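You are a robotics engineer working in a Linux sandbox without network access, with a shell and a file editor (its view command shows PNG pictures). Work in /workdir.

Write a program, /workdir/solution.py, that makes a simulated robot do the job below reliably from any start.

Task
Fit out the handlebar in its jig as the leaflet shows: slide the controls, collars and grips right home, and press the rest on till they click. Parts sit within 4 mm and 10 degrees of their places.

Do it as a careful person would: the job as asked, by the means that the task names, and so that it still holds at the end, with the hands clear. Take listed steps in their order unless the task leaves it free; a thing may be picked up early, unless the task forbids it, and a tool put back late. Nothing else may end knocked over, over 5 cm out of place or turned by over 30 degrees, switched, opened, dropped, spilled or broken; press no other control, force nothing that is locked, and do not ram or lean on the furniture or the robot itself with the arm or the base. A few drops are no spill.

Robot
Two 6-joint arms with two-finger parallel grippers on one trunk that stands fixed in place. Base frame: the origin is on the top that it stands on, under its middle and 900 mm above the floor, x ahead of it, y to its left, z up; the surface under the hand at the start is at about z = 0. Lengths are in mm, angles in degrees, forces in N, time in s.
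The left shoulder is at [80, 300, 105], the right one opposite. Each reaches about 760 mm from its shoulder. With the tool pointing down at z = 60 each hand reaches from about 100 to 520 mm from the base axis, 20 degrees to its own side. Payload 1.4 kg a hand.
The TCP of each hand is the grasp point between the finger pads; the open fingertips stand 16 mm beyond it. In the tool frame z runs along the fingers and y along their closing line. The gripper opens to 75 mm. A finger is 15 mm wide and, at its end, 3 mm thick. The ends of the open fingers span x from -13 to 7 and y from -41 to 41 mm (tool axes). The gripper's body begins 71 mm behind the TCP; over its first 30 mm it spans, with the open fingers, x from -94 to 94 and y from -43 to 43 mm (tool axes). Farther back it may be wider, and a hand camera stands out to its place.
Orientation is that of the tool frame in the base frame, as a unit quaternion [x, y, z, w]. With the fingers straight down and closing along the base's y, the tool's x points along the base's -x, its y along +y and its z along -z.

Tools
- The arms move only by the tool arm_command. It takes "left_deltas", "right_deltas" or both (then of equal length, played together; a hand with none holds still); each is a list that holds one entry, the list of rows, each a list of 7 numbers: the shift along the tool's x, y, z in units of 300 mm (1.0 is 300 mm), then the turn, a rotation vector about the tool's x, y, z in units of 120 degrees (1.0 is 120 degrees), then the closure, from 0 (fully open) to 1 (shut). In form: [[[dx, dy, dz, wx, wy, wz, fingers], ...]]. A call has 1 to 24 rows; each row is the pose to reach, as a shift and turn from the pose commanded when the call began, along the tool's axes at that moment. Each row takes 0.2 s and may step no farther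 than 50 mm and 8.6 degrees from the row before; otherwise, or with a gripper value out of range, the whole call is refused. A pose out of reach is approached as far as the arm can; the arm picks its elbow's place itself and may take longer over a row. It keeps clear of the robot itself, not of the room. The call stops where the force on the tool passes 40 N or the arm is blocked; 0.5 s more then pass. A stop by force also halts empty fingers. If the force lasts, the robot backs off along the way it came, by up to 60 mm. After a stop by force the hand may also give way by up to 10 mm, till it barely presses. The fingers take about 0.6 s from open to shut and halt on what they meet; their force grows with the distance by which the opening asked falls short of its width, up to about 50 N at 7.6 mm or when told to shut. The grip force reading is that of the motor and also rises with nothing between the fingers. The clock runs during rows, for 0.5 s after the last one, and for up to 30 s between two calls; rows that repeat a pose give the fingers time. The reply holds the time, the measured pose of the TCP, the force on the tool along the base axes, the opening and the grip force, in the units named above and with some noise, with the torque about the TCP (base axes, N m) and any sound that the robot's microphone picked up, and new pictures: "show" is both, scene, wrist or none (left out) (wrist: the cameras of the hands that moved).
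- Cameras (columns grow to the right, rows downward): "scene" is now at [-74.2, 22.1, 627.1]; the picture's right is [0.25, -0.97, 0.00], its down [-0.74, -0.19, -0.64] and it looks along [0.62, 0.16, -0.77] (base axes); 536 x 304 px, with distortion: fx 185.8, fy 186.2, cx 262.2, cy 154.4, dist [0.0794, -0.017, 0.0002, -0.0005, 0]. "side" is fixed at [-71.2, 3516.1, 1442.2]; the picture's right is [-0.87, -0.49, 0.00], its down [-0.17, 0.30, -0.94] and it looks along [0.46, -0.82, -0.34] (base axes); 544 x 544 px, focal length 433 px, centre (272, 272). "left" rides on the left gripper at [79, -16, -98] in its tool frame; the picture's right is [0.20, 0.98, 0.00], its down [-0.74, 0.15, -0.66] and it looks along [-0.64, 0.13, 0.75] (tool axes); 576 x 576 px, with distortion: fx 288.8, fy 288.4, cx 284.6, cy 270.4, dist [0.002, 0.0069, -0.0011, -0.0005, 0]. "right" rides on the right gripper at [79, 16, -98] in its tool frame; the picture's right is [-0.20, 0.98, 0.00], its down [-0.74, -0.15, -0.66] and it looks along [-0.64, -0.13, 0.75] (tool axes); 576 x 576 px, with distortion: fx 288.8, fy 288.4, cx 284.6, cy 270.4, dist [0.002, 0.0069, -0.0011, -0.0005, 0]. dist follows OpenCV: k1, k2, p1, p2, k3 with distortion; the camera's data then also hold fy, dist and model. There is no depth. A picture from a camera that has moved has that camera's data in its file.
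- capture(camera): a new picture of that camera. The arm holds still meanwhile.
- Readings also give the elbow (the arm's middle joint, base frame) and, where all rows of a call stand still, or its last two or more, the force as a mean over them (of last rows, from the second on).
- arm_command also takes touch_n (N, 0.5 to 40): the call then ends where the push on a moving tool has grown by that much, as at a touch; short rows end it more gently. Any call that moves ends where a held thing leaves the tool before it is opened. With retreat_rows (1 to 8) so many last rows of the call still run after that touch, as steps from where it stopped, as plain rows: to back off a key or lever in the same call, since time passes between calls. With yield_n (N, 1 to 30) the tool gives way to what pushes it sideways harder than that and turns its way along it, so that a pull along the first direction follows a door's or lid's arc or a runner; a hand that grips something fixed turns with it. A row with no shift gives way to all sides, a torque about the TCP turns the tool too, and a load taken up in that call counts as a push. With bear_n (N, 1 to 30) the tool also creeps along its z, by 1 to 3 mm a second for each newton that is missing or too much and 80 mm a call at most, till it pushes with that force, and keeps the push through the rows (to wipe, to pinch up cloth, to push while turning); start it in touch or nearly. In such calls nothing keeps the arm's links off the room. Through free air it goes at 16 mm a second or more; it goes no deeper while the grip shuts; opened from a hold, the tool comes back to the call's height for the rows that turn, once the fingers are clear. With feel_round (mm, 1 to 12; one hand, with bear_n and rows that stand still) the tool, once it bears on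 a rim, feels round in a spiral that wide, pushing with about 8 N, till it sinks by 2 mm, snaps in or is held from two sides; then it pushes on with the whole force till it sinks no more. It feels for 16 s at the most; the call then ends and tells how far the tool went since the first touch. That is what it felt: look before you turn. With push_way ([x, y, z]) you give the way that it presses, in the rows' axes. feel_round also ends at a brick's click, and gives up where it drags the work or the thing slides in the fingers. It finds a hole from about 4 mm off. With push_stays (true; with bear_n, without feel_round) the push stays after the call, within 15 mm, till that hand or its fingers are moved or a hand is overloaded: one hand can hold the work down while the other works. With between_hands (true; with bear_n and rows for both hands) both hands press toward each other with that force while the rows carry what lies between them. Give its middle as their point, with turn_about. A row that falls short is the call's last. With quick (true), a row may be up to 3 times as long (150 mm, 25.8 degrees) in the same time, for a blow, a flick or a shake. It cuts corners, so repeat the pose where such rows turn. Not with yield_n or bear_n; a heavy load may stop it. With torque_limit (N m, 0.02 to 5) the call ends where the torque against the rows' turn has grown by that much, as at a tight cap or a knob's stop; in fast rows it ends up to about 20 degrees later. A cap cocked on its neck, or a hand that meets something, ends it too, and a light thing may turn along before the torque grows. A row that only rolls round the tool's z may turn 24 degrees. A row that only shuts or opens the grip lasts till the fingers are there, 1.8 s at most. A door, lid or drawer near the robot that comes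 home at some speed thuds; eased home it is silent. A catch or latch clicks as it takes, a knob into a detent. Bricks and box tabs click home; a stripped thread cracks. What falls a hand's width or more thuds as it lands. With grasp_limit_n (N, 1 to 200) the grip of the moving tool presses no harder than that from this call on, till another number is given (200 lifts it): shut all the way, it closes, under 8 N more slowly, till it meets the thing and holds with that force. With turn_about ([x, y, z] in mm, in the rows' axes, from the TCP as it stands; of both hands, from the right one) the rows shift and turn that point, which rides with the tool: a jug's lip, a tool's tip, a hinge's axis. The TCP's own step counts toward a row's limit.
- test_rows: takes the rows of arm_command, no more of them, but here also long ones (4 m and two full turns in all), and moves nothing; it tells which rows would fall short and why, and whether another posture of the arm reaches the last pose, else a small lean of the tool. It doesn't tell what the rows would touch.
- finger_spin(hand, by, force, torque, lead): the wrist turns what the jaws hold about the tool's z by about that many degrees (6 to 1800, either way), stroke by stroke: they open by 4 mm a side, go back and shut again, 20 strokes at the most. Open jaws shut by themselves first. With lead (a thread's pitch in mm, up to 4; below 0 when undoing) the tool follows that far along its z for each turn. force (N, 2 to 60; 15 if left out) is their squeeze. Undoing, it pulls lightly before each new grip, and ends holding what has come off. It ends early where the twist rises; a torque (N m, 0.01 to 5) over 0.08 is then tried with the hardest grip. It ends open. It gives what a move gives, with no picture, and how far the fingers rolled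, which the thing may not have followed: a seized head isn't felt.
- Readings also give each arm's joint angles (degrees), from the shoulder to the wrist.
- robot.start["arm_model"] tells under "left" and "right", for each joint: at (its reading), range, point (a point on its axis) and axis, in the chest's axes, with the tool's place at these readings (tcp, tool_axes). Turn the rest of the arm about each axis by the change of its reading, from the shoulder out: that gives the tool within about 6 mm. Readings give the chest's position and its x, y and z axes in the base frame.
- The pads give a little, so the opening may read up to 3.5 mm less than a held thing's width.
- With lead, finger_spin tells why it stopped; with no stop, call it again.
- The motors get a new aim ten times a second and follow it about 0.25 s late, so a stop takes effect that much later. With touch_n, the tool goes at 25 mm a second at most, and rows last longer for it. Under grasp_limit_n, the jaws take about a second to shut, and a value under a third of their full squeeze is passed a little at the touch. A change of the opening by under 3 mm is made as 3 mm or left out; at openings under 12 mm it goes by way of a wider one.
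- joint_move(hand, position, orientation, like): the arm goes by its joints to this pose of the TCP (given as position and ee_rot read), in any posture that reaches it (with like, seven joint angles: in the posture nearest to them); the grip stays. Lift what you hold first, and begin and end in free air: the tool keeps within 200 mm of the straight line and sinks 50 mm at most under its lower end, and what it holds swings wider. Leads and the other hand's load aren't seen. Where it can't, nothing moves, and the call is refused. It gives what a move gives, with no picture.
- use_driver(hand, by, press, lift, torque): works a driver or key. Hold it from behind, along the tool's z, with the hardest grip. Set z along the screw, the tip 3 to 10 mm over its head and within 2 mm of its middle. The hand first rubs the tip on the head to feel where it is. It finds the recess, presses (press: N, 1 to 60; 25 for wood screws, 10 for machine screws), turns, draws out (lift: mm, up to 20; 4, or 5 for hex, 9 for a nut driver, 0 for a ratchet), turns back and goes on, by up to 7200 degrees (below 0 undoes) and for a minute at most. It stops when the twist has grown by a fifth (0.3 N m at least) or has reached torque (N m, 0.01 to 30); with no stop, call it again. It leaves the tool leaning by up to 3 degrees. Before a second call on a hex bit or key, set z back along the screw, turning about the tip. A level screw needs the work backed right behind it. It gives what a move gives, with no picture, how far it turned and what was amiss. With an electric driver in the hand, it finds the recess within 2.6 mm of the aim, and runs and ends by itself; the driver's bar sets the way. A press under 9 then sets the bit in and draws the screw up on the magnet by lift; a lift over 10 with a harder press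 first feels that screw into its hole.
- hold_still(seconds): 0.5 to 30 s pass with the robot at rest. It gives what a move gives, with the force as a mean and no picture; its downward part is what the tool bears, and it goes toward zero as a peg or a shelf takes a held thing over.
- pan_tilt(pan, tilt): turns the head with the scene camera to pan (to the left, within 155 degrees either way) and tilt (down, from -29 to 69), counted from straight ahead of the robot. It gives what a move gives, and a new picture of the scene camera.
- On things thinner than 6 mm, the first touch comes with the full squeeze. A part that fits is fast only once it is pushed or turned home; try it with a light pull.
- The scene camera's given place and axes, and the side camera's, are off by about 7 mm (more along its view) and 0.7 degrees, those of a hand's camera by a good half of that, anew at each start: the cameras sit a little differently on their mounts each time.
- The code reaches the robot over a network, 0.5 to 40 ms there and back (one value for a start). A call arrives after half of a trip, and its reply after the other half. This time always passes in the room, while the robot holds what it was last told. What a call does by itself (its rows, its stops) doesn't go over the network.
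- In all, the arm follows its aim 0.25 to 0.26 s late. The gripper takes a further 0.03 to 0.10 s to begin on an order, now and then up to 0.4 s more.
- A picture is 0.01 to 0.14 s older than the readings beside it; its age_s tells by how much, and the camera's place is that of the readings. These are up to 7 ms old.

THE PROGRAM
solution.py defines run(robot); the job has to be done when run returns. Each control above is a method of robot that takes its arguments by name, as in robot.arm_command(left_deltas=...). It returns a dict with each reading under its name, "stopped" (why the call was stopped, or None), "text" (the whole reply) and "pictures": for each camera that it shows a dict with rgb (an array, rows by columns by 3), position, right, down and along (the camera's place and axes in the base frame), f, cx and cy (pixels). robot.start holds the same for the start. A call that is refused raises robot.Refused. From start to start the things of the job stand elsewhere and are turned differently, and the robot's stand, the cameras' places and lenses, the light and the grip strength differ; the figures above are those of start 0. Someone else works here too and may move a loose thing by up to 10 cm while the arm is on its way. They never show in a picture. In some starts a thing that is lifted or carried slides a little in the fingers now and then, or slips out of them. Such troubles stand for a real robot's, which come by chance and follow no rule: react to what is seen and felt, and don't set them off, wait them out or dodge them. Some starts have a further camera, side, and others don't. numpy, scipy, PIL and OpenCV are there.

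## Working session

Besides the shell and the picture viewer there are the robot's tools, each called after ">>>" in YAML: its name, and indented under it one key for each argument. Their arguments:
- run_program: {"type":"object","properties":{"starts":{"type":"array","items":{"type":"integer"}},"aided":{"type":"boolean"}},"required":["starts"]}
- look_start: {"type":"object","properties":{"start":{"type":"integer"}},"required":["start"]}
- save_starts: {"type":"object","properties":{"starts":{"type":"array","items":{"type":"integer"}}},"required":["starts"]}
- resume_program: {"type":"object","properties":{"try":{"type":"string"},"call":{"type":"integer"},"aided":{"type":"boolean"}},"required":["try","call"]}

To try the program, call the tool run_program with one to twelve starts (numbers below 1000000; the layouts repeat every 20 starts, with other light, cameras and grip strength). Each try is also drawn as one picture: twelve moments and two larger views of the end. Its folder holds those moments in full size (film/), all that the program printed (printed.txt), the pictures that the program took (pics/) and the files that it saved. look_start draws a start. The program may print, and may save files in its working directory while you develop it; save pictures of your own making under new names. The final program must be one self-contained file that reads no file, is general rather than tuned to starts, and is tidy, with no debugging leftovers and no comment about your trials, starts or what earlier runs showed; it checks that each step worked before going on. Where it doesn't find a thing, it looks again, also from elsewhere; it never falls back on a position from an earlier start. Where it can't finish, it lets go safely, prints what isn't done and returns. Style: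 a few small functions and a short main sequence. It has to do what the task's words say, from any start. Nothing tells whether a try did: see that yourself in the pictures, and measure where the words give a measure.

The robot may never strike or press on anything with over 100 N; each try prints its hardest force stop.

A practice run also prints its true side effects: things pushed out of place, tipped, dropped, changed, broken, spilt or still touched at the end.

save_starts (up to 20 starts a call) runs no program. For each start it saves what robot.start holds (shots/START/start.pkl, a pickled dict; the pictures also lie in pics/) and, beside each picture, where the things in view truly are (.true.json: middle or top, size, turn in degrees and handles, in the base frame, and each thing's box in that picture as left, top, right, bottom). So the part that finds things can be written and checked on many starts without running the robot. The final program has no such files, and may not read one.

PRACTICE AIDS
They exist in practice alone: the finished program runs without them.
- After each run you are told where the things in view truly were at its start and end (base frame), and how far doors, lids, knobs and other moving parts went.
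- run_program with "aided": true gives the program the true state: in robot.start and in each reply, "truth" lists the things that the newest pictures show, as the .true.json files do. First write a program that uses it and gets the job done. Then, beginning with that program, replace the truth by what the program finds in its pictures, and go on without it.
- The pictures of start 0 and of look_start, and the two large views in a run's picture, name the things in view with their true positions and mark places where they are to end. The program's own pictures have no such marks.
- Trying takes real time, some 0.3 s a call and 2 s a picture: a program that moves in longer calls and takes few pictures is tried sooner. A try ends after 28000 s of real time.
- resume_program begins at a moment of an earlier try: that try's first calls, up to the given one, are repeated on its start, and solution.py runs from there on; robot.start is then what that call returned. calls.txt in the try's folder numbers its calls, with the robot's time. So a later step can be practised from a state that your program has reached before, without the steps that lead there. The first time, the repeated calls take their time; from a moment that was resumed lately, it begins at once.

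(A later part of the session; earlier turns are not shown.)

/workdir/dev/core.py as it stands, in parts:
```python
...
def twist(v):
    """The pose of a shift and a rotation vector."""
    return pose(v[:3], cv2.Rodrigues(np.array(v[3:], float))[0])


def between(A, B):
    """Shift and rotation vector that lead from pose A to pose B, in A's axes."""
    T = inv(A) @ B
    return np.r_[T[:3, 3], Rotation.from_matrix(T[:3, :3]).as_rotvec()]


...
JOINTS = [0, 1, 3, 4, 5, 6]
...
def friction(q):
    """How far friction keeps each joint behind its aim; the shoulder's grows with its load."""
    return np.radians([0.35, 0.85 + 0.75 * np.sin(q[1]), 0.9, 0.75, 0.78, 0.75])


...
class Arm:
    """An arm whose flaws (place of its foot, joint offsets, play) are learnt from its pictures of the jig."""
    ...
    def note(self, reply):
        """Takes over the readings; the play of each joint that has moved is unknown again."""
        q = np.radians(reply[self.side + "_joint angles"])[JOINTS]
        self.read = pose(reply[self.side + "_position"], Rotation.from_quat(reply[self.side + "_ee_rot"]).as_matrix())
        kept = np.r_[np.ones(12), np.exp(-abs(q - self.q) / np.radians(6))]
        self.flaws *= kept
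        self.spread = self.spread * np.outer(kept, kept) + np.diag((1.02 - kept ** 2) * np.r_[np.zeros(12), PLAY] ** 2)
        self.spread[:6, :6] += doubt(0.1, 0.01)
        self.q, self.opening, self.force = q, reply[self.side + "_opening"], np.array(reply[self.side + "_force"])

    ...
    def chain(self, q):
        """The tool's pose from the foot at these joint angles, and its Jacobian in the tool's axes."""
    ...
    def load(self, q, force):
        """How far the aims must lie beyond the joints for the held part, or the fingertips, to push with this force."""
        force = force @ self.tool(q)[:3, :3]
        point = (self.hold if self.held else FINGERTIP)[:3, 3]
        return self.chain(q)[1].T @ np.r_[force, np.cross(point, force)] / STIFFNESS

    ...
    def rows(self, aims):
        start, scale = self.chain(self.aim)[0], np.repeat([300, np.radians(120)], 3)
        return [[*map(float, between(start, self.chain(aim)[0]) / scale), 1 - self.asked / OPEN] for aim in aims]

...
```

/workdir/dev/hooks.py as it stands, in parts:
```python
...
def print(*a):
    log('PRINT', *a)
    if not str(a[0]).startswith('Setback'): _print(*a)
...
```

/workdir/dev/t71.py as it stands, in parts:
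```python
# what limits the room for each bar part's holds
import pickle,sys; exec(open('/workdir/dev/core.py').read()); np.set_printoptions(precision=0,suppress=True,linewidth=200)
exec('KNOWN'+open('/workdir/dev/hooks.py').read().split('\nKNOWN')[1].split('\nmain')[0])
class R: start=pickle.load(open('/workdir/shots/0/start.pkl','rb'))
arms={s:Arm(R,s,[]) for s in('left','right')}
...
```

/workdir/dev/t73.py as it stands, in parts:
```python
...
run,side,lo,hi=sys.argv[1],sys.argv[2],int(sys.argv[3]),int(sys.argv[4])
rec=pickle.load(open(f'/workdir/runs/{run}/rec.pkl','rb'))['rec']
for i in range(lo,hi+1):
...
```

```bash
cd /workdir && export OMP_NUM_THREADS=1 OPENBLAS_NUM_THREADS=1; cat > dev/t81.py <<'EOF'
import sys,pickle,numpy as np
np.set_printoptions(precision=1,suppress=True,linewidth=200)
run,side,lo,hi=sys.argv[1],sys.argv[2],int(sys.argv[3]),int(sys.argv[4])
rec=pickle.load(open(f'/workdir/runs/{run}/rec.pkl','rb'))['rec']
exec(open('/workdir/dev/core.py').read())
class R: start=pickle.load(open('/workdir/shots/0/start.pkl','rb'))
arm=Arm(R,side,[])
for i in range(lo,hi+1):
    n,k,r=rec[i-1]; rows=k.get(side+'_deltas',[[]])[0]
    if not rows or k.get('show'): continue
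    a0,sag=r['aims'][side]; q=np.array(r[side+'_joint angles'])[JOINTS]
    # last aim from the rows
    goal=arm.chain(a0)[0]@twist(np.array(rows[-1][:6])*np.repeat([300,np.radians(120)],3)); a=np.radians(q)
    for _ in range(30):
        T,J=arm.chain(a); a=a+np.linalg.solve(J,between(T,goal))*0.7
    print(i,len(rows),'q',q,'aim-q',np.degrees(a)-q,'sag',np.degrees(sag),'p',np.array(r[side+'_position']).round(),'F',r[side+'_force'],(r['stopped'] or '')[:20], 'reach' in r['text'] or '')
EOF
python dev/t81.py 022_start76 left 495 513; echo; python dev/t81.py 022_start80 left 516 542; echo;  python dev/t81.py 022_start79 left 243 257
```

```text
495 23 q [ 50.7  59.8  26.8  73.8  78.8 -19.5] aim-q [-0.1  5.8 -8.5  3.7 -0.7 -0.8] sag [-0.2 -0.3 -0.5  0.2 -0.1 -0.2] p [ 383. -122.   72.] F [-0.7, 0.0, 1.4]  
498 3 q [ 50.6  60.1  25.7  74.1  78.8 -19.4] aim-q [-0.  -0.1  0.3 -0.1  0.  -0. ] sag [-0.2 -0.3 -0.5  0.2 -0.1 -0.2] p [ 384. -123.   74.] F [0.9, -0.1, 0.7]  
499 11 q [ 50.1  56.4  24.1  77.5  78.5 -19.5] aim-q [-0.3 -2.6  1.   0.2 -0.7 -1. ] sag [-0.2 -0.3 -0.5  0.2 -0.1 -0.2] p [ 382. -113.  113.] F [1.3, -2.0, -0.9]  
500 7 q [ 50.6  64.   18.3  77.3  79.2 -19.4] aim-q [-0.   1.3  0.4  0.1  0.3  0.2] sag [-0.2 -0.6 -0.3  0.2 -0.1 -0.2] p [ 388. -125.   74.] F [0.0, -0.1, 1.4]  
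502 5 q [ 50.2  63.9  21.3  76.3  78.7 -19.5] aim-q [-0.3  3.6 -6.9  3.2 -0.8 -0.9] sag [-0.2 -0.6 -0.3  0.2 -0.1 -0.2] p [ 387. -121.   61.] F [1.8, -1.7, 0.5]  
505 3 q [ 50.3  63.9  22.6  76.   78.8 -19.5] aim-q [ 0.  -0.4  0.  -0.3  0.   0. ] sag [-0.2 -0.6 -0.3  0.2 -0.1 -0.2] p [ 385. -119.   54.] F [0.0, 1.4, -0.8]  
506 10 q [ 49.8  57.7  26.9  77.1  78.3 -19.7] aim-q [-0.3 -2.5  1.2  0.3 -0.4 -0.9] sag [-0.2 -0.6 -0.3  0.2 -0.1 -0.2] p [ 380. -108.   88.] F [2.0, -3.2, 0.1]  
507 5 q [ 49.5  51.2  48.9  58.6  76.5 -19.4] aim-q [-0.4 -1.9 -2.  -0.5 -0.8  0.8] sag [-0.2 -0.6 -0.   0.2 -0.1 -0.2] p [ 383. -116.   49.] F [0.5, -0.5, -1.5]  
509 10 q [ 49.1  51.7  44.4  59.6  76.2 -19.5] aim-q [-0.3  1.5 -1.3  0.8 -0.6 -0.7] sag [-0.2 -0.6 -0.3  0.2 -0.1 -0.2] p [ 393. -123.   67.] F [-4.3, 4.2, -1.9]  
511 6 q [ 49.3  51.3  44.9  59.2  76.5 -19.5] aim-q [ 0.2 -1.7  1.6 -1.1  0.6 -0.4] sag [-0.2 -0.4 -0.3  0.2 -0.1 -0.2] p [ 392. -124.   68.] F [3.6, -3.0, 1.1]  
512 24 q [ 49.1  50.8  54.1  50.9  76.3 -19.5] aim-q [ 0.1 -0.3  0.   0.   0.  -0.1] sag [-0.2 -0.4 -0.  -0.  -0.1 -0.2] p [ 392. -122.   32.] F [2.7, -2.2, -0.3]  
513 3 q [ 49.1  50.8  54.2  50.9  76.3 -19.5] aim-q [ 0.1 -0.3 -0.1  0.   0.  -0.1] sag [-0.2 -0.4 -0.  -0.  -0.1 -0.2] p [ 392. -122.   32.] F [2.7, -2.9, 0.5]  

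516 24 q [ 56.8  56.9  31.7  76.7  75.2 -43.2] aim-q [ 0.1  0.6 -0.2  0.3 -0.5 -0.8] sag [ 0.1 -0.4 -0.2  0.1 -0.  -0.1] p [ 331. -138.   72.] F [-4.3, 5.8, -2.4]  
518 5 q [ 57.2  60.6  23.3  80.1  75.3 -42.8] aim-q [ 0.4  0.1  2.  -0.4  0.8  1. ] sag [ 0.1 -0.4 -0.2  0.1 -0.  -0.1] p [ 332. -146.   78.] F [-1.3, 0.5, 1.0]  
519 24 q [ 57.2  55.8  42.1  67.7  75.4 -42.5] aim-q [ 0.1 -0.6 -0.6  0.2 -0.1  0.1] sag [ 0.1 -0.4  0.1  0.1 -0.  -0. ] p [ 330. -143.   37.] F [-1.6, 2.5, -1.5]  
520 2 q [ 57.2  55.8  42.1  67.7  75.4 -42.5] aim-q [ 0.1 -0.6 -0.5  0.2 -0.1  0.1] sag [ 0.1 -0.4  0.1  0.1 -0.  -0. ] p [ 330. -143.   37.] F [-0.6, 3.0, -1.7]  
522 17 q [ 57.2  55.7  40.7  68.3  75.4 -42.5] aim-q [-0.1 -0.3  0.1 -0.  -0.1 -0.1] sag [ 0.1 -0.4 -0.2  0.1 -0.  -0. ] p [ 331. -145.   44.] F [-1.4, 3.3, -1.3]  
524 17 q [ 57.1  55.7  40.2  68.4  75.3 -42.5] aim-q [-0.  -0.4  1.1 -0.4 -0.  -0.1] sag [ 0.  -0.4 -0.1  0.1 -0.  -0. ] p [ 333. -146.   46.] F [0.9, -1.6, 1.0]  
527 3 q [ 57.1  55.7  40.2  68.4  75.3 -42.5] aim-q [-0.1  0.  -0.   0.   0.  -0. ] sag [ 0.  -0.4  0.2 -0.2 -0.  -0. ] p [ 333. -146.   46.] F [0.1, -0.3, 0.3]  
528 9 q [ 56.6  57.4  27.6  79.   75.1 -43. ] aim-q [-0.3  3.5 -5.1  3.  -0.7 -0.7] sag [ 0.  -0.4  0.2 -0.2 -0.  -0. ] p [ 334. -139.   86.] F [-4.1, 4.3, -1.7]  
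531 3 q [ 56.7  57.6  27.1  79.3  75.2 -43. ] aim-q [-0.1  0.   0.2 -0.1  0.   0. ] sag [ 0.  -0.4  0.2 -0.2 -0.  -0. ] p [ 333. -140.   87.] F [1.3, -2.6, 1.5]  
532 10 q [ 56.3  51.6  32.5  79.9  74.8 -43.3] aim-q [-0.4 -2.1 -0.4  0.2 -0.5 -0.7] sag [ 0.  -0.4  0.2 -0.2 -0.  -0. ] p [ 326. -124.  112.] F [-0.3, -0.7, -2.6]  
533 7 q [ 57.2  54.6  37.8  70.9  79.5 -27.5] aim-q [ 0.5  1.1 -0.5 -1.   0.7  0.8] sag [ 0.  -0.4  0.2 -0.2 -0.  -0. ] p [ 330. -138.   66.] F [-1.1, 3.7, -0.1]  
535 9 q [ 57.5  54.4  37.2  69.8  79.9 -27. ] aim-q [ 0.4 -1.9 -1.  -0.4  0.4  0.5] sag [ 0.  -0.4  0.2 -0.2 -0.  -0. ] p [ 332. -144.   71.] F [2.4, -3.3, -0.4]  
536 23 q [ 57.6  52.1  49.1  60.8  79.7 -27.2] aim-q [ 0.  -0.1 -1.1  0.4 -0.2 -0. ] sag [ 0.  -0.4  0.2 -0.2 -0.  -0. ] p [ 329. -142.   37.] F [1.9, -2.9, 1.5]  
538 19 q [ 57.5  52.6  48.1  61.6  79.5 -27.3] aim-q [ 0.1 -0.2 -1.3  0.4 -0.   0. ] sag [ 0.  -0.3 -0.1  0.1 -0.1 -0. ] p [ 330. -142.   37.] F [-0.8, 2.0, -0.7]  
540 18 q [ 57.5  52.6  46.   62.5  79.4 -27.5] aim-q [-0.  -0.1  0.5 -0.3  0.   0.1] sag [ 0.  -0.3 -0.4  0.3 -0.1 -0. ] p [ 332. -146.   47.] F [1.3, -1.9, 0.1]  

243 15 q [ -12.2   16.9   98.9   71.8   70.  -106.3] aim-q [-1.5  0.3 -1.6  1.1 -0.3 -0.8] sag [-0.2 -0.1 -0.1  0.1 -0.1  0. ] p [380. 351.  61.] F [-3.1, -1.2, -1.6]  
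245 7 q [ -12.6   16.9   97.8   72.2   70.2 -106.5] aim-q [-1.4 -1.3 -1.5  1.   1.1  0.9] sag [-0.5 -0.1 -0.4  0.1 -0.1  0. ] p [383. 355.  65.] F [-1.8, -0.7, -0.3]  
247 5 q [ -12.9   16.8   97.8   72.    70.2 -106.5] aim-q [-1.4 -1.3 -1.3  0.8  1.3  0.9] sag [-0.8 -0.1 -0.4  0.1 -0.   0. ] p [384. 357.  66.] F [-0.5, -0.5, -0.7]  
248 12 q [ -12.9   19.3  103.3   64.5   70.5 -106.3] aim-q [-1.5  0.1  0.2  0.1  1.2  0.7] sag [-0.9 -0.1 -0.4  0.1  0.2  0. ] p [384. 358.  28.] F [0.1, 0.1, 0.8]  
250 7 q [ -13.1   19.2  103.3   64.7   70.5 -106.6] aim-q [-1.3 -1.9 -1.6  1.4  1.1 -0.6] sag [-0.9 -0.1 -0.4  0.1  0.2  0. ] p [383. 359.  29.] F [-1.3, 0.0, -1.9]  
252 18 q [ -13.    19.2  103.    65.1   70.3 -106.9] aim-q [-1.1 -1.1 -0.6  0.7  0.4  0.3] sag [-0.9 -0.3 -0.4  0.3  0.2  0. ] p [383. 358.  30.] F [-0.6, -0.2, -0.1]  
255 3 q [ -13.    19.2  103.    65.1   70.3 -106.9] aim-q [ 0.  0. -0.  0.  0.  0.] sag [-0.9 -0.6 -0.5  0.5  0.3  0.2] p [383. 358.  30.] F [0.0, 0.0, -0.1]  
256 11 q [ -14.7   17.1   95.8   74.6   70.9 -107.5] aim-q [-0.4 -1.3 -1.1  0.7  0.6 -0.9] sag [-0.9 -0.6 -0.5  0.5  0.3  0.2] p [381. 368.  73.] F [0.1, -0.3, -1.9]  
257 5 q [ -13.9   16.4   97.4   72.5   70.7 -106.2] aim-q [ 0.3 -1.3  0.6 -0.5 -0.6  0.6] sag [-0.8 -0.6 -0.5  0.5  0.3  0.1] p [382. 364.  70.] F [2.7, 1.8, 1.2]  
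```

```bash
cd /workdir && export OMP_NUM_THREADS=1 OPENBLAS_NUM_THREADS=1; cat > dev/t82.py <<'EOF'
# model FK vs reported pose; drift of my aim against the summed commanded pose
import sys,pickle,numpy as np
np.set_printoptions(precision=1,suppress=True,linewidth=200)
exec(open('/workdir/dev/core.py').read())
run,side=sys.argv[1:3]
rec=pickle.load(open(f'/workdir/runs/{run}/rec.pkl','rb'))['rec']
class R: start=pickle.load(open(f'/workdir/shots/{int(run[9:])%20}/start.pkl','rb'))
arm=Arm(R,side,[]); E=[]
for i,(n,k,r) in enumerate(rec):
    arm.note(r); T=arm.foot@arm.chain(arm.q)[0]; v=between(arm.read,T); E.append(np.r_[T[:3,3]-arm.read[:3,3],np.degrees(v[3:])])
E=np.array(E); print('mean',E.mean(0),'sd',E.std(0),'max',abs(E).max(0))
for i in map(int,sys.argv[3:]): print(i,E[i-1])
EOF
ls shots | tr '\n' ' '; python dev/t82.py 022_start79 left 200 235 243 252; python dev/t82.py 022_start80 left 519 524; python dev/t81.py 022_start79 left 195 243
```

```text
0 1 10 11 12 13 14 15 16 17 18 19 2 3 32 34 38 39 4 40 41 43 44 45 46 47 48 49 5 50 51 6 64 65 66 67 68 69 7 70 71 8 9 mean [ 0.   0.  -0.1 -0.  -0.  -0. ] sd [0.2 0.2 0.2 0.1 0.1 0.1] max [0.6 0.8 0.7 0.2 0.2 0.2]
200 [ 0.4  0.3 -0.1 -0.   0.1 -0. ]
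235 [ 0.3 -0.   0.3 -0.1 -0.   0.1]
243 [ 0.2  0.2 -0.2  0.   0.1  0. ]
252 [ 0.3 -0.1 -0.  -0.  -0.   0. ]
mean [-0.2  0.  -0.  -0.   0.  -0. ] sd [0.2 0.2 0.2 0.1 0.1 0.1] max [0.7 0.5 0.6 0.2 0.2 0.2]
519 [-0.2  0.1 -0.5 -0.  -0.  -0.1]
524 [-0.6 -0.1  0.2  0.1  0.1  0.1]
195 18 q [ -12.   -14.2  121.6   80.1   61.  -104.9] aim-q [-0.1  0.   0.  -0.  -0.4 -0. ] sag [-0.  -0.1 -0.3  0.3 -0.2 -0. ] p [252. 296. 106.] F [0.0, 0.1, 0.7]  
197 17 q [ -12.1  -14.4  122.1   79.7   60.8 -104.2] aim-q [-0.2 -0.  -0.2  0.  -0.3 -0.4] sag [-0.1 -0.1 -0.1  0.1 -0.3 -0. ] p [251. 296. 104.] F [-0.1, -1.2, -0.2]  
199 5 q [  -8.9  -15.5  122.8   78.    60.4 -100.7] aim-q [ 0.4 -0.8  0.8 -0.7 -1.1  0.9] sag [-0.1 -0.1 -0.1  0.1 -0.3 -0.2] p [252. 285. 104.] F [1.2, 2.0, 1.6]  
200 17 q [  -8.7  -15.7  123.    78.2   58.9 -100.6] aim-q [ 0.3  0.1 -0.2  0.4 -0.9  0.1] sag [-0.1 -0.1 -0.1  0.1 -0.3 -0.2] p [250. 280. 105.] F [1.0, 0.8, -0.7]  
202 9 q [  6.8 -18.1 124.6  70.2  58.9 -82.8] aim-q [ 0.2 -0.9  0.7 -0.9 -0.2  0.7] sag [-0.1 -0.1 -0.1  0.1 -0.3 -0.2] p [251. 228. 105.] F [1.9, 2.0, 0.6]  
204 10 q [ 21.2 -17.2 124.4  61.4  61.  -67.1] aim-q [ 0.6  0.3 -1.3 -1.1  0.2  0.8] sag [-0.1 -0.1 -0.1  0.1 -0.3 -0.2] p [252. 177. 104.] F [-2.1, 2.7, -1.3]  
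206 19 q [ 22.1 -17.4 124.5  61.   61.9 -66.1] aim-q [ 0.7  0.  -0.4 -2.7 -4.8  0.2] sag [-0.1 -0.1 -0.1  0.1 -0.3 -0.2] p [252. 176. 104.] F [0.1, 4.4, 0.4]  
209 3 q [ 21.9 -17.4 124.5  61.1  62.1 -66.1] aim-q [ 0.2 -0.   0.  -0.1 -0.2  0. ] sag [-0.1 -0.1 -0.1  0.1 -0.3 -0.2] p [252. 177. 104.] F [0.3, -0.6, 0.8]  
211 9 q [ 20.1 -17.5 116.1  71.   61.6 -68.1] aim-q [-0.7  0.4 -1.2  0.8 -1.  -1.2] sag [-0.1 -0.1 -0.1  0.1 -0.3 -0.2] p [251. 184. 141.] F [-2.2, 0.4, -1.6]  
213 14 q [-13.5 -29.9 113.5  81.3  80.  -31.9] aim-q [-0.2 -0.4 -1.3  0.6  1.   1.1] sag [-0.2 -0.1 -0.1  0.1 -0.3 -0.2] p [209. 330. 177.] F [0.1, -0.6, -2.4]  
243 15 q [ -12.2   16.9   98.9   71.8   70.  -106.3] aim-q [-1.5  0.3 -1.6  1.1 -0.3 -0.8] sag [-0.2 -0.1 -0.1  0.1 -0.1  0. ] p [380. 351.  61.] F [-3.1, -1.2, -1.6]  
```

```bash
cd /workdir && export OMP_NUM_THREADS=1 OPENBLAS_NUM_THREADS=1; cat > dev/t83.py <<'EOF'
# residual aim-q-sag beyond friction, at the end of the first travel of each pick; was there a stop of the other arm before?
import sys,pickle,glob,re,numpy as np
np.set_printoptions(precision=1,suppress=True,linewidth=200)
exec(open('/workdir/dev/core.py').read())
out={0:[],1:[]}
for d in sorted(glob.glob('/workdir/runs/022_*')):
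    rec=pickle.load(open(d+'/rec.pkl','rb'))['rec']
    for side in('left','right'):
        stopped=0; idle=0
        for i,(n,k,r) in enumerate(rec[:-1]):
            if side+'_deltas' in k or k.get('hand')==side:
                if idle>10 and n=='arm_command':
                    aim,sag=rec[i+1][2]['aims'][side]; q=np.radians(r[side+'_joint angles'])[JOINTS]
                    m=np.degrees(np.maximum(abs(aim-q-sag)-friction(q),0)); out[stopped].append(m)
                    if m.max()>0.9: print(d[-2:],i+1,side,stopped,m)
                stopped=0; idle=0
            else:
                idle+=1
                if r['stopped']: stopped=1
for s in out: print(s,len(out[s]),np.mean(out[s],0)*10)
EOF
python dev/t83.py; python dev/t73.py 022_start79 left 213 243 | cut -c1-170 | awk 'NR%2==1' | sed 's/aim.*p \[/p [/'
```

```text
72 25 right 0 [0.2 1.2 2.5 1.5 0.  0. ]
72 302 right 0 [1.3 0.  0.2 8.6 7.9 0. ]
73 297 left 1 [1.  0.  0.  0.1 0.  0. ]
73 25 right 0 [0.1 0.7 0.4 0.9 0.  0. ]
73 376 right 0 [0.9 0.  0.2 9.5 7.2 0. ]
74 25 right 0 [0.  0.5 2.  1.2 0.  0. ]
75 356 right 0 [1.1 0.  0.2 8.1 8.  0. ]
76 318 right 0 [1.2 0.  0.2 8.7 7.7 0. ]
76 366 right 0 [0.2 0.  1.  0.7 0.3 0.3]
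77 447 right 0 [0.9 0.  0.3 8.3 8.1 0. ]
78 342 right 0 [1.2 0.  0.4 8.5 8.  0. ]
79 324 right 0 [1.2 0.  0.6 8.2 8.  0. ]
79 383 right 0 [0.1 0.2 0.7 0.9 0.6 0.3]
80 315 right 0 [1.  0.  0.3 8.7 7.7 0. ]
81 510 left 0 [0.  0.5 1.3 0.6 0.  0. ]
81 314 right 0 [1.1 0.  0.3 7.6 8.1 0. ]
82 572 left 0 [0.  0.5 1.2 0.6 0.  0. ]
82 312 right 0 [1.2 0.  0.4 8.  8.4 0. ]
83 307 right 0 [1.  0.  0.6 8.9 7.8 0. ]
0 161 [1.4 1.  2.  7.  6.2 0.9]
1 20 [3.  0.2 1.1 0.9 1.8 1.2]
213 arm_c 14 q [-13.5 -29.9   0.  113.5  81.3  80.  -31.9] p [209.3 329.8 177.4] F [0.1, -0.6, -2.4] 
215 arm_c 0 q [-13.5 -29.9   0.  113.4  81.3  80.1 -31.7] p [209.2 329.7 178. ] F [0.2, 0.1, -2.1] 
217 arm_c 0 q [-13.5 -29.9   0.  113.3  81.4  80.1 -31.7] p [209.4 329.8 178.4] F [0.1, -0.9, -1.1] 
219 arm_c 0 q [-13.5 -29.9   0.  113.3  81.4  80.1 -31.7] p [209.5 330.1 178.5] F [0.4, -0.4, -1.0] 
221 joint 0 q [-13.5 -29.9   0.  113.3  81.3  80.  -31.8] p [209.8 329.7 178.5] F [-0.1, 1.3, 0.3] 
223 arm_c 0 q [-13.5 -29.9   0.  113.3  81.3  80.  -31.8] p [209.8 329.7 178.6] F [-0.3, -0.3, 0.6] 
225 arm_c 0 q [-13.5 -29.9   0.  113.3  81.3  80.  -31.8] p [209.8 329.7 178.6] F [0.2, 1.1, 0.0] 
227 arm_c 0 q [-13.5 -29.9   0.  113.3  81.3  80.  -31.8] p [209.8 329.8 178.6] F [0.7, 0.2, -0.6] 
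229 arm_c 0 q [-13.5 -29.9   0.  113.2  81.3  80.  -31.8] p [209.8 329.8 178.6] F [-0.1, 0.9, 0.1] 
231 arm_c 0 q [-13.5 -29.9   0.  113.2  81.3  80.  -31.8] p [209.8 329.8 178.6] F [0.0, 0.7, 0.5] 
233 arm_c 0 q [-13.5 -29.9   0.  113.2  81.3  80.  -31.8] p [209.8 329.8 178.6] F [0.4, 0.4, -0.2] 
235 arm_c 0 q [-13.5 -29.9   0.  113.2  81.3  80.  -31.8] p [209.8 329.8 178.6] F [-0.6, -0.1, -0.2] 
237 joint 0 q [-13.5 -29.9   0.  113.2  81.3  80.  -31.8] p [209.8 329.8 178.6] F [0.6, 0.3, -0.2] 
239 joint 0 q [-13.5 -29.9   0.  113.2  81.3  80.  -31.8] p [209.8 329.8 178.6] F [-0.1, -0.3, -0.2] 
241 arm_c 0 q [-13.5 -29.9   0.  113.2  81.3  80.  -31.8] p [209.8 329.8 178.6] F [0.5, 0.5, 0.0] 
243 arm_c 15 q [ -12.2   16.9    0.    98.9   71.8   70.  -106.3] p [379.5 351.4  60.9] F [-3.1, -1.2, -1.6] 
```

```bash
cd /workdir && cat mk.sh && wc -l src/* && cat src/a_geometry.py src/b_things.py
```

```text
#!/bin/bash
cd /workdir; cat src/[a-g]_*.py > dev/core.py
if [ -n "$1" ]; then cat dev/core.py dev/hooks.py dev/$1.py > solution.py; else cat src/*.py > solution.py; fi
python -m py_compile solution.py
  178 src/a_geometry.py
  179 src/b_things.py
  109 src/c_picture.py
  246 src/d_arm.py
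  134 src/e_looking.py
  375 src/f_job.py
   72 src/g_main.py
 1293 total
"""Fits out the handlebar in the leaflet's order.

The world frame is the jig's: origin in the middle of the bar, y along it to the left, z up. Poses are
4 x 4 matrices, lengths are in mm. Things are found by colour in the hand cameras' pictures and then
measured by fitting their outlines; the jig serves as the target that corrects the arms' readings.
"""
from contextlib import suppress

import cv2
import numpy as np
from scipy.spatial import cKDTree
from scipy.spatial.transform import Rotation

inv, norm = np.linalg.inv, np.linalg.norm
UP = np.array([0.0, 0.0, 1.0])
RANDOM = np.random.default_rng(0)


# ---------------------------------------------------------------- poses

def pose(p=(0, 0, 0), R=np.eye(3)):
    T = np.eye(4)
    T[:3, :3], T[:3, 3] = R, p
    return T


def twist(v):
    """The pose of a shift and a rotation vector."""
    return pose(v[:3], cv2.Rodrigues(np.array(v[3:], float))[0])


def between(A, B):
    """Shift and rotation vector that lead from pose A to pose B, in A's axes."""
    T = inv(A) @ B
    return np.r_[T[:3, 3], Rotation.from_matrix(T[:3, :3]).as_rotvec()]


def turn(axis, degrees):
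    return twist(np.r_[0, 0, 0, np.eye(3)["xyz".index(axis)] * np.radians(degrees)])


def heading(T):
    return np.degrees(np.arctan2(T[1, 0], T[0, 0]))


def shifted(T, by):
    return pose(by) @ T


def carry(T, points):
    return np.asarray(points) @ T[:3, :3].T + T[:3, 3]


def unit(v):
    return v / (norm(v, axis=-1, keepdims=True) + 1e-12)


def doubt(mm, degrees):
    """Covariance of a pose from the spreads of its shift and its turn."""
    return np.diag(np.r_[np.ones(3) * mm, np.ones(3) * np.radians(degrees)] ** 2)


def pointing(yaw, lean, roll=0):
    """Fingers down with the camera toward the robot, then leant to the camera's side and turned."""
    return turn("z", yaw) @ turn("x", roll) @ turn("y", 180 - lean)


# ---------------------------------------------------------------- shapes

def loft(outlines, at=(0, 0, 0), axis="z"):
    """A solid through stacked outlines: its quads, its edges and the two quads that meet at each edge."""
    P = np.roll(np.array(outlines, float), "zxy".index(axis), axis=2) + at
    Q = np.roll(P, -1, axis=1)
    quads = np.stack([P[:-1], Q[:-1], Q[1:], P[1:]], 2)
    n = np.arange(quads[..., 0, 0].size).reshape(quads.shape[:2])
    edges = np.r_[np.stack([P[1:-1], Q[1:-1]], 2), np.stack([P[:-1], P[1:]], 2)]
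    sides = np.r_[np.stack([n[:-1], n[1:]], 2), np.stack([np.roll(n, 1, 1), n], 2)]
    return quads.reshape(-1, 4, 3), edges.reshape(-1, 2, 3), sides.reshape(-1, 2)


def lathe(profile, at=(0, 0, 0), axis="z", start=0.0, n=28):
    """A round solid from (radius, height) pairs; a start angle leaves a flat on it."""
    a = np.linspace(start, 2 * np.pi - start, n, endpoint=start > 0)
    return loft([np.c_[r * np.cos(a), r * np.sin(a), np.full(n, h)] for r, h in profile], at, axis)


def oblong(profile, at=(0, 0, 0)):
    """A solid from (half length, half width, height) triples."""
    return loft([[(a, b, h), (-a, b, h), (-a, -b, h), (a, -b, h)] for a, b, h in profile], at)


def box(x0, x1, half, z0, z1, y=0):
    a = (x1 - x0) / 2
    return oblong([(0, 0, z0), (a, half, z0), (a, half, z1), (0, 0, z1)], (x0 + a, y, 0))


def rounded_box(x0, x1, half, z0, z1, r):
    bend = np.radians([0, 30, 60, 90])
    a = np.concatenate([bend + k * np.pi / 2 for k in range(4)])
    corners = np.repeat([(1, 1), (-1, 1), (-1, -1), (1, -1)], 4, axis=0) * ((x1 - x0) / 2 - r, half - r)
    levels = [(0, 0, z0)] + [(1, r * np.sin(b), z0 + r - r * np.cos(b)) for b in bend]
    levels += [(1, r * np.cos(b), z1 - r + r * np.sin(b)) for b in bend] + [(0, 0, z1)]
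    return loft([np.c_[k * corners + s * np.c_[np.cos(a), np.sin(a)], np.full(16, h)] for k, s, h in levels],
                ((x0 + x1) / 2, 0, 0))


def tube(outer, inner, half, flat=np.inf):
    """A tube along y, whose bore may have a flat at its top."""
    a = np.arange(28) * np.pi / 14
    skin, bore = (np.c_[np.minimum(r * np.cos(a), top), r * np.sin(a)] for r, top in ((outer, np.inf), (inner, flat)))
    stations = (bore, -half), (skin, -half), (skin, half), (bore, half), (bore, -half), (skin, -half)
    return loft([np.c_[outline, np.full(28, y)] for outline, y in stations], axis="y")


def dome(r, z0, z1, top):
    return [(0, z0), (r, z0)] + [(r * np.cos(a), z1 + (top - z1) * np.sin(a)) for a in np.linspace(0, np.pi / 2, 7)]


def rod(path, r):
    """A round rod along level points (x, y, z) that run in y."""
    a = np.arange(12) * np.pi / 6
    stations = [(path[0], 0)] + [(p, r) for p in path] + [(path[-1], 0)]
    return loft([np.c_[z + s * np.cos(a), x + s * np.sin(a), np.full(12, y)] for (x, y, z), s in stations], axis="y")


def dotted(quads):
    """Points about 3 mm apart all over the quads."""
    def dots(a, b, c, d):
        s, t = (np.linspace(0, 1, 2 + int(max(norm(u), norm(v)) / 3)) for u, v in ((b - a, c - d), (d - a, c - b)))
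        s, t = s[:, None, None], t[:, None]
        return ((a + s * (b - a)) * (1 - t) + (d + s * (c - d)) * t).reshape(-1, 3)
    points = np.concatenate([dots(*quad) for quad in quads])
    return points[np.unique(np.round(points / 2.5), axis=0, return_index=True)[1]]


class Shape:
    """Solids that form one rigid thing."""

    def __init__(self, *solids):
        starts = np.cumsum([0] + [len(solid[0]) for solid in solids])
        self.quads = np.concatenate([solid[0] for solid in solids])
        self.edges = np.concatenate([solid[1] for solid in solids])
        self.sides = np.concatenate([solid[2] + start for solid, start in zip(solids, starts)])
        self.normals = unit(np.cross(self.quads[:, 2] - self.quads[:, 0], self.quads[:, 3] - self.quads[:, 1]))
        self.real = (norm(self.normals[self.sides], axis=2) > 0.5).all(1)
        self.real &= norm(self.edges[:, 0] - self.edges[:, 1], axis=1) > 1e-6
        self.sharp = self.normals[self.sides].prod(1).sum(1) < 0.8
        self.skin, self.skins = dotted(self.quads), [dotted(solid[0]) for solid in solids]

    def facing(self, eye):
        return ((eye - self.quads[:, 0]) * self.normals).sum(1) > 1e-6

    def outline(self, eye, step):
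        """Points on the rims and sharp edges that face the eye, step radians apart, with their directions."""
        front = self.facing(eye)[self.sides]
        shown = self.real & ((front[:, 0] != front[:, 1]) | (self.sharp & front.all(1)))
        a, b = self.edges[shown, 0], self.edges[shown, 1]
        length = np.cumsum(np.r_[0, norm(unit(a - eye) - unit(b - eye), axis=1)])
        t = np.interp(np.arange(step / 2, length[-1], step), length, np.arange(len(length)))
        a, b, t = a[t.astype(int)], b[t.astype(int)], t[:, None] % 1
        near = t * norm(a - eye, axis=1, keepdims=True) / norm(b - eye, axis=1, keepdims=True)
        return a + near / (1 - t + near) * (b - a), unit(b - a)


def hidden(points, blockers):
    """Which points lie behind one of the blockers (shape, pose), all in the camera's axes."""
    out, rays = np.zeros(len(points), bool), unit(points)
    for shape, T in blockers:
        front = shape.facing(inv(T)[:3, 3])
        quads, normals = carry(T, shape.quads[front]), shape.normals[front] @ T[:3, :3].T
        middle = unit(quads.sum((0, 1)))
        cone = (unit(quads) @ middle).min(initial=1)
        near = np.flatnonzero(~out & ((rays @ middle >= cone) | (cone < 0.1)))
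        behind = points[near] @ normals.T < (normals * quads[:, 0]).sum(1) - 0.15
        for k in range(4):
            behind &= points[near] @ np.cross(quads[:, k], quads[:, (k + 1) % 4]).T <= 0
        out[near] = behind.any(1)
    return out


# ---------------------------------------------------------------- the hand, the jig and the parts

def finger(side):
    sections = [(-69, 0, 0, 3, 0), (-69, -94, 6.3, 3, 27), (-58, -90, 6.3, 3, 26), (-45, -60.3, 6.3, 3.1, 19),
                (-10.3, -28.6, 6.3, 0.8, 6.7), (16, -5.4, 6.7, -0.1, 2.6), (16, 0, 0, 1, 0)]
    return Shape(loft([[(x1, side * (gap + thick), z), (x0, side * (gap + thick), z), (x0, side * gap, z),
                        (x1, side * gap, z)][::side] for z, x0, x1, gap, thick in sections]))


FINGERS = {side: finger(side) for side in (1, -1)}
PALM = Shape(box(-94, 8, 50, -101, -62), lathe([(0, -210), (38, -210), (38, -101), (0, -101)], (-44, 0, 0)))
CAMERA = Shape(box(-13, 13, 13, -24, 2))
FINGERTIP, FINGER_CORNER, WRIST = pose((0.6, 0, 16)), pose((6, 0, 16)), np.array([-44, 0, -166])


def fingers(opening):
    return [(shape, pose((0, side * opening / 2, 0))) for side, shape in FINGERS.items()]


def hand(opening):
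    return fingers(opening) + [(PALM, np.eye(4))]


MAT = -82.0          # height of the mat under the bar
TABLE = -94.0        # height of the table that the mat's board and the robot stand on
AHEAD = 178.0        # foot of the leaflet, which leans back by 1 in 5
LEAFLET = -250, 170  # its right and its left edge
TUBE_END = 208.0     # end of the bar's tube, out of which a tapered plug stands
BAR_END = 210.0
RIM = 5.2            # height of the rims round the sockets

JIG = Shape(
    rounded_box(-51.5, 42, 34, -19.3, 12, 2),
    rounded_box(42, 82, 54, -9.5, -4.5, 1.5),
    lathe([(0, -TUBE_END), (11, -TUBE_END), (11, TUBE_END), (0, TUBE_END)], axis="y", start=np.arccos(8.5 / 11)),
    lathe([(0, -BAR_END), (8.1, -BAR_END), (9.3, -TUBE_END)], axis="y"),
    lathe([(9.3, TUBE_END), (8.1, BAR_END), (0, BAR_END)], axis="y"),
    lathe([(0, -56), (15, -56), (15, -34)], axis="y"),
    lathe([(15, 34), (15, 56), (0, 56)], axis="y"),
    oblong([(28.1, 23.1, 12), (28.1, 23.1, 16.3), (25.9, 20.9, 16.3), (25.9, 20.9, 12)], (6, 0, 0)),
    oblong([(10.2, 10.2, -4.5), (10.2, 10.2, 0.3), (7.8, 7.8, 0.3), (7.8, 7.8, -4.5)], (67, 0, 0)),
    lathe([(9.7, 12), (9.7, 16.3), (7.8, 16.3), (7.8, 12)], (-40, 0, 0)),
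    *[lathe([(9.7, -4.5), (9.7, -0.6), (7.7, -0.6), (7.7, -4.5)], (66.8, y, 0)) for y in (42, -42)],
    *[box(-0.3, 12.3, 1.1, 11, 12.2, y) for y in (-6, -2, 2, 6)])

BAR_DOTS = np.array([(0, side * y, 8.5) for side in (1, -1) for y in range(65, 205, 27)])
JIG_COLOURS = [(BAR_DOTS, (1.05, 1.05, 1.1)),
               (np.r_[BAR_DOTS[::2] + (24, 0, 0), BAR_DOTS[1::2] - (24, 0, 8)], (0.53, 0.67, 0.75)),
               (np.array([(x, y, 12) for x in (-45, -20, 5, 30) for y in (-28, 28)]), (0.56, 0.59, 0.64))]


def rubber(width):
    """A grip that the fingers have squashed to this width."""
    quads, edges, sides = tube(16.3, 12.6, 50)
    scale = (np.clip(width / 32.4, 0.7, 1), 1, 1)
    return Shape((quads * scale, edges * scale, sides))


RING, FOOT = tube(15.7, 12.1, 8.8, flat=9.7), box(-7.6, 7.6, 7.6, -25.6, -14.5)
SWITCH = Shape(RING, FOOT, box(-24.1, -12.9, 8.4, -3.1, 13.6), box(-24, -13.9, 5.7, 13.6, 18.5))
BELL = Shape(lathe(dome(18.6, 18.8, 23.7, 34.5)), RING, FOOT, box(-26.8, -10, 3.9, 11.8, 14.6))
THROTTLE = Shape(RING, FOOT, box(-35.3, -14.5, 8.6, -8.3, -3.8))
BRAKE = Shape(rod([(37.3, 4.6, 1.6), (45.2, 31.4, 1.6), (40.1, 71.2, 1.6), (42.1, 104, 1.6)], 4.6),
              RING, box(14.5, 41.9, 7.5, -5.1, 4.6), FOOT)
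COLLAR = Shape(tube(15.7, 11.9, 4.8))
GRIP = rubber(32.4)
CAP = Shape(lathe([(0, 0), (12.7, 0), (12.7, -7), (15.9, -7), (15.9, 5), (14, 7), (0, 7)], axis="y"))
DISPLAY = Shape(box(-19.9, -13.7, 15.3, 13, 13.8), box(-24.7, 24.7, 19.9, 0, 13.7), box(-21.7, 21.7, 16.8, 13, 13.75))
COVER = Shape(oblong([(29, 24.2, 16.1), (29, 24.2, 0), (31.9, 26.9, 0), (31.9, 26.9, 16.5), (23, 18.1, 16.5),
                      (23, 18.1, 16.1), (29, 24.2, 16.1), (29, 24.2, 0)]))
KEY = Shape(lathe([(0, 0), (6.95, 0), (6.95, 13.35), (5.4, 14), (0, 14)]))
LAMP = Shape(lathe([(0, -16), (11.2, -16), (15.8, -12), (15.8, 14.9), (13.2, 16), (0, 16)], axis="x"),
             box(-6.8, 6.8, 6.8, -23, -14))
SIGNAL = Shape(lathe(dome(10.1, 6.1, 16, 22.7)), lathe([(0, 0.5), (5.6, 0.5), (5.6, 6.1)]))


class Part:
    """A part with the colours of its first solids, its place, its height over the mat, and the holds that it allows."""

    def __init__(self, name, shape, colours, home, height, holds):
        self.name, self.shape, self.colours, self.home, self.holds = name, shape, colours, home, holds
        self.lying = pose((0, 0, MAT + height))
        self.on_bar = norm(home[[0, 2], 3]) < 1
        self.way = np.array([0, -np.sign(home[1, 3]), 0]) if self.on_bar else -UP
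        self.entry = TUBE_END - abs(home[1, 3]) - shape.skin[:, 1].min() if self.on_bar else RIM
        along = self.way @ home[:3, :3]
        self.nose = along * (shape.skin @ along).max()
        self.soft, self.round, self.clicks = shape is GRIP, shape in (KEY, SIGNAL), shape is CAP or not self.on_bar
        self.cradled, self.spins = shape not in (DISPLAY, COVER, KEY), np.array([1, 1, 0.01 if self.round else 1])
        self.slack = 16 if self.on_bar else 12
        self.pose, self.found_at, self.taken_at, self.caught, self.fitted = None, None, None, False, False
        self.tries, self.presses, self.heard, self.shunned = 0, 0, 0, []

    def unsure(self, mm, degrees):
        """Covariance of its pose where it rests. The brake lever's weight tips it; a round part shows no spin."""
        if self.engaged():
            return doubt(1 + 1.5 * abs(self.way), self.spins * (3, 3 + 5 * (self.shape is BRAKE), 3))
        return doubt((mm, mm, 1), self.spins * (0.7, 0.7 + 5 * (self.shape is BRAKE), degrees))

    def levelled(self):
        """Its pose with the scatter of the measurement taken out, where it is in its fitting or on the mat."""
        if self.engaged():
            return self.before_home(1 if self.clicks else self.shortfall())
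        if self.pose[2, 3] > self.lying[2, 3] + 20:
            return self.pose
        return pose((*self.pose[:2, 3], 0)) @ turn("z", 0 if self.round else heading(self.pose)) @ self.lying

    def before_home(self, distance):
        return shifted(self.home, -self.way * distance)

    def at_rest(self):
        """Its pose once it is fitted: a ring hangs in its play, and the brake lever droops."""
        height = -0.6 * (not self.clicks) if self.on_bar else 0.6
        return shifted(self.home, UP * height) @ turn("y", 10 * (self.shape is BRAKE))

    def shortfall(self):
        """How far it still has to go along its way."""
        return (self.home[:3, 3] - self.pose[:3, 3]) @ self.way

    def engaged(self):
        """Whether the bar or its socket has caught it, and it is still there."""
        if not self.caught or self.pose is None:
            return False
        return self.shortfall() < self.entry + 3 and norm(np.cross(self.pose[:3, 3] - self.home[:3, 3], self.way)) < 7

    def seated(self):
        return norm(self.pose[:3, 3] - self.home[:3, 3]) < 4

    def choices(self):
        """The ways to take it; once it only lacks its click, the ways to set the shut fingers before its back."""
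        if not (self.clicks and self.engaged()):
            return self.holds
        if self.on_bar:
            return holds((0, 14, 0), 0, [0], [15], -30) + holds((0, 14, 0), 0, [180], [15], 30)
        return holds((0, 0, self.shape.skin[:, 2].max() + 5), 0, range(0, 360, 30), [6, 12, 18], by=FINGER_CORNER)


def holds(place, width, yaws, leans, roll=0, by=FINGERTIP):
    """Poses of the tool that bring its fingertips to a place in a part's frame, with the widths held, best first."""
    return [(pose(place) @ pointing(yaw, lean, roll) @ inv(by), width) for lean in leans for yaw in yaws]


def leaflet():
    """The parts in the leaflet's order."""
    def pair(name, shape, colours, y, hold):
        return [Part(f"{side} {name}", shape, colours, turn("z", yaw) @ pose((0, y, 0)), 16.6, hold)
                for side, yaw in (("right", 180), ("left", 0))]
    leans, round_about = (10, 15, 20, 25, 30, 0), range(-120, 121, 15)
    iron, steel = (0.38, 0.4, 0.43), (0.64, 0.66, 0.7)
    return [
        Part("light switch", SWITCH, [(0.17, 0.36, 0.58)], pose((0, -65, 0)), 26,
             holds((-4.2, 0, -6), 39.8, [90], [20, 25, 30], 2)),
        Part("bell", BELL, [(0.72, 0.61, 0.3)], pose((0, 65, 0)), 26, holds((0, 0, 19), 37.2, [-90], [15])),
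        Part("throttle", THROTTLE, [(0.68, 0.14, 0.09)], pose((0, -83, 0)), 26,
             holds((-10, 0, -12), 51.4, [90], [38])),
        Part("brake lever", BRAKE, [(0.8, 0.82, 0.85), iron, steel], pose((0, 83, 0)), 26,
             holds((13.1, -1, -4), 58.2, [-90], [36, 34])),
        *pair("collar", COLLAR, [(0.14, 0.48, 0.29)], 97, holds((0, 2, -3), 31.4, [-90], [30, 20, 10])),
        *pair("grip", GRIP, [(0.62, 0.39, 0.21)], 152, holds((0, 0, -7), 32.6, [-90], [20])),
        *pair("end cap", CAP, [(0.54, 0.13, 0.08)], BAR_END,
              holds((0, 3.5, -3), 31.4, [-90], [18]) + holds((0, 3.5, -1.5), 31.4, [-90], [18])),
        Part("display", DISPLAY, [(0.48, 0.91, 0.63)], pose((6, 0, 12)), 0.4,
             holds((0, 0, 10.3), 49.6, [-90, 90], leans) + holds((0, 0, 10.3), 39.8, [0, 180], leans)),
        Part("cover", COVER, [(0.99, 0.62, 0.43)], pose((6, 0, 12)), 1,
             holds((0, 0, 7), 53.8, [0, 180], leans) + holds((0, 0, 7), 63.8, [-90, 90], leans)),
        Part("key", KEY, [(0.31, 0.62, 0.45)], pose((-40, 0, 12)), 1.7,
             holds((0, 0, 10), 13.6, round_about, leans[:4])),
        Part("lamp", LAMP, [(0.16, 0.17, 0.18)], pose((67, 0, 18.5)), 24,
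             holds((0, 0, -5), 32, [-90, 90], leans) + holds((0, 0, -6), 31.6, [0, 180], leans)),
        *[Part(f"{side} signal", SIGNAL, [(0.92, 0.74, 0.37)], pose((66.8, y, -4.5)), 1.2,
               holds((0, 0, 10), 19.2, round_about, leans[:5])) for side, y in (("right", -42), ("left", 42))]]


def steps(parts):
    """The parts one by one, but the end caps together: pressed against each other, they don't push the jig along."""
    caps = [part for part in parts if part.shape is CAP]
    return [caps if part in caps else [part] for part in parts if part is not caps[1]]
```

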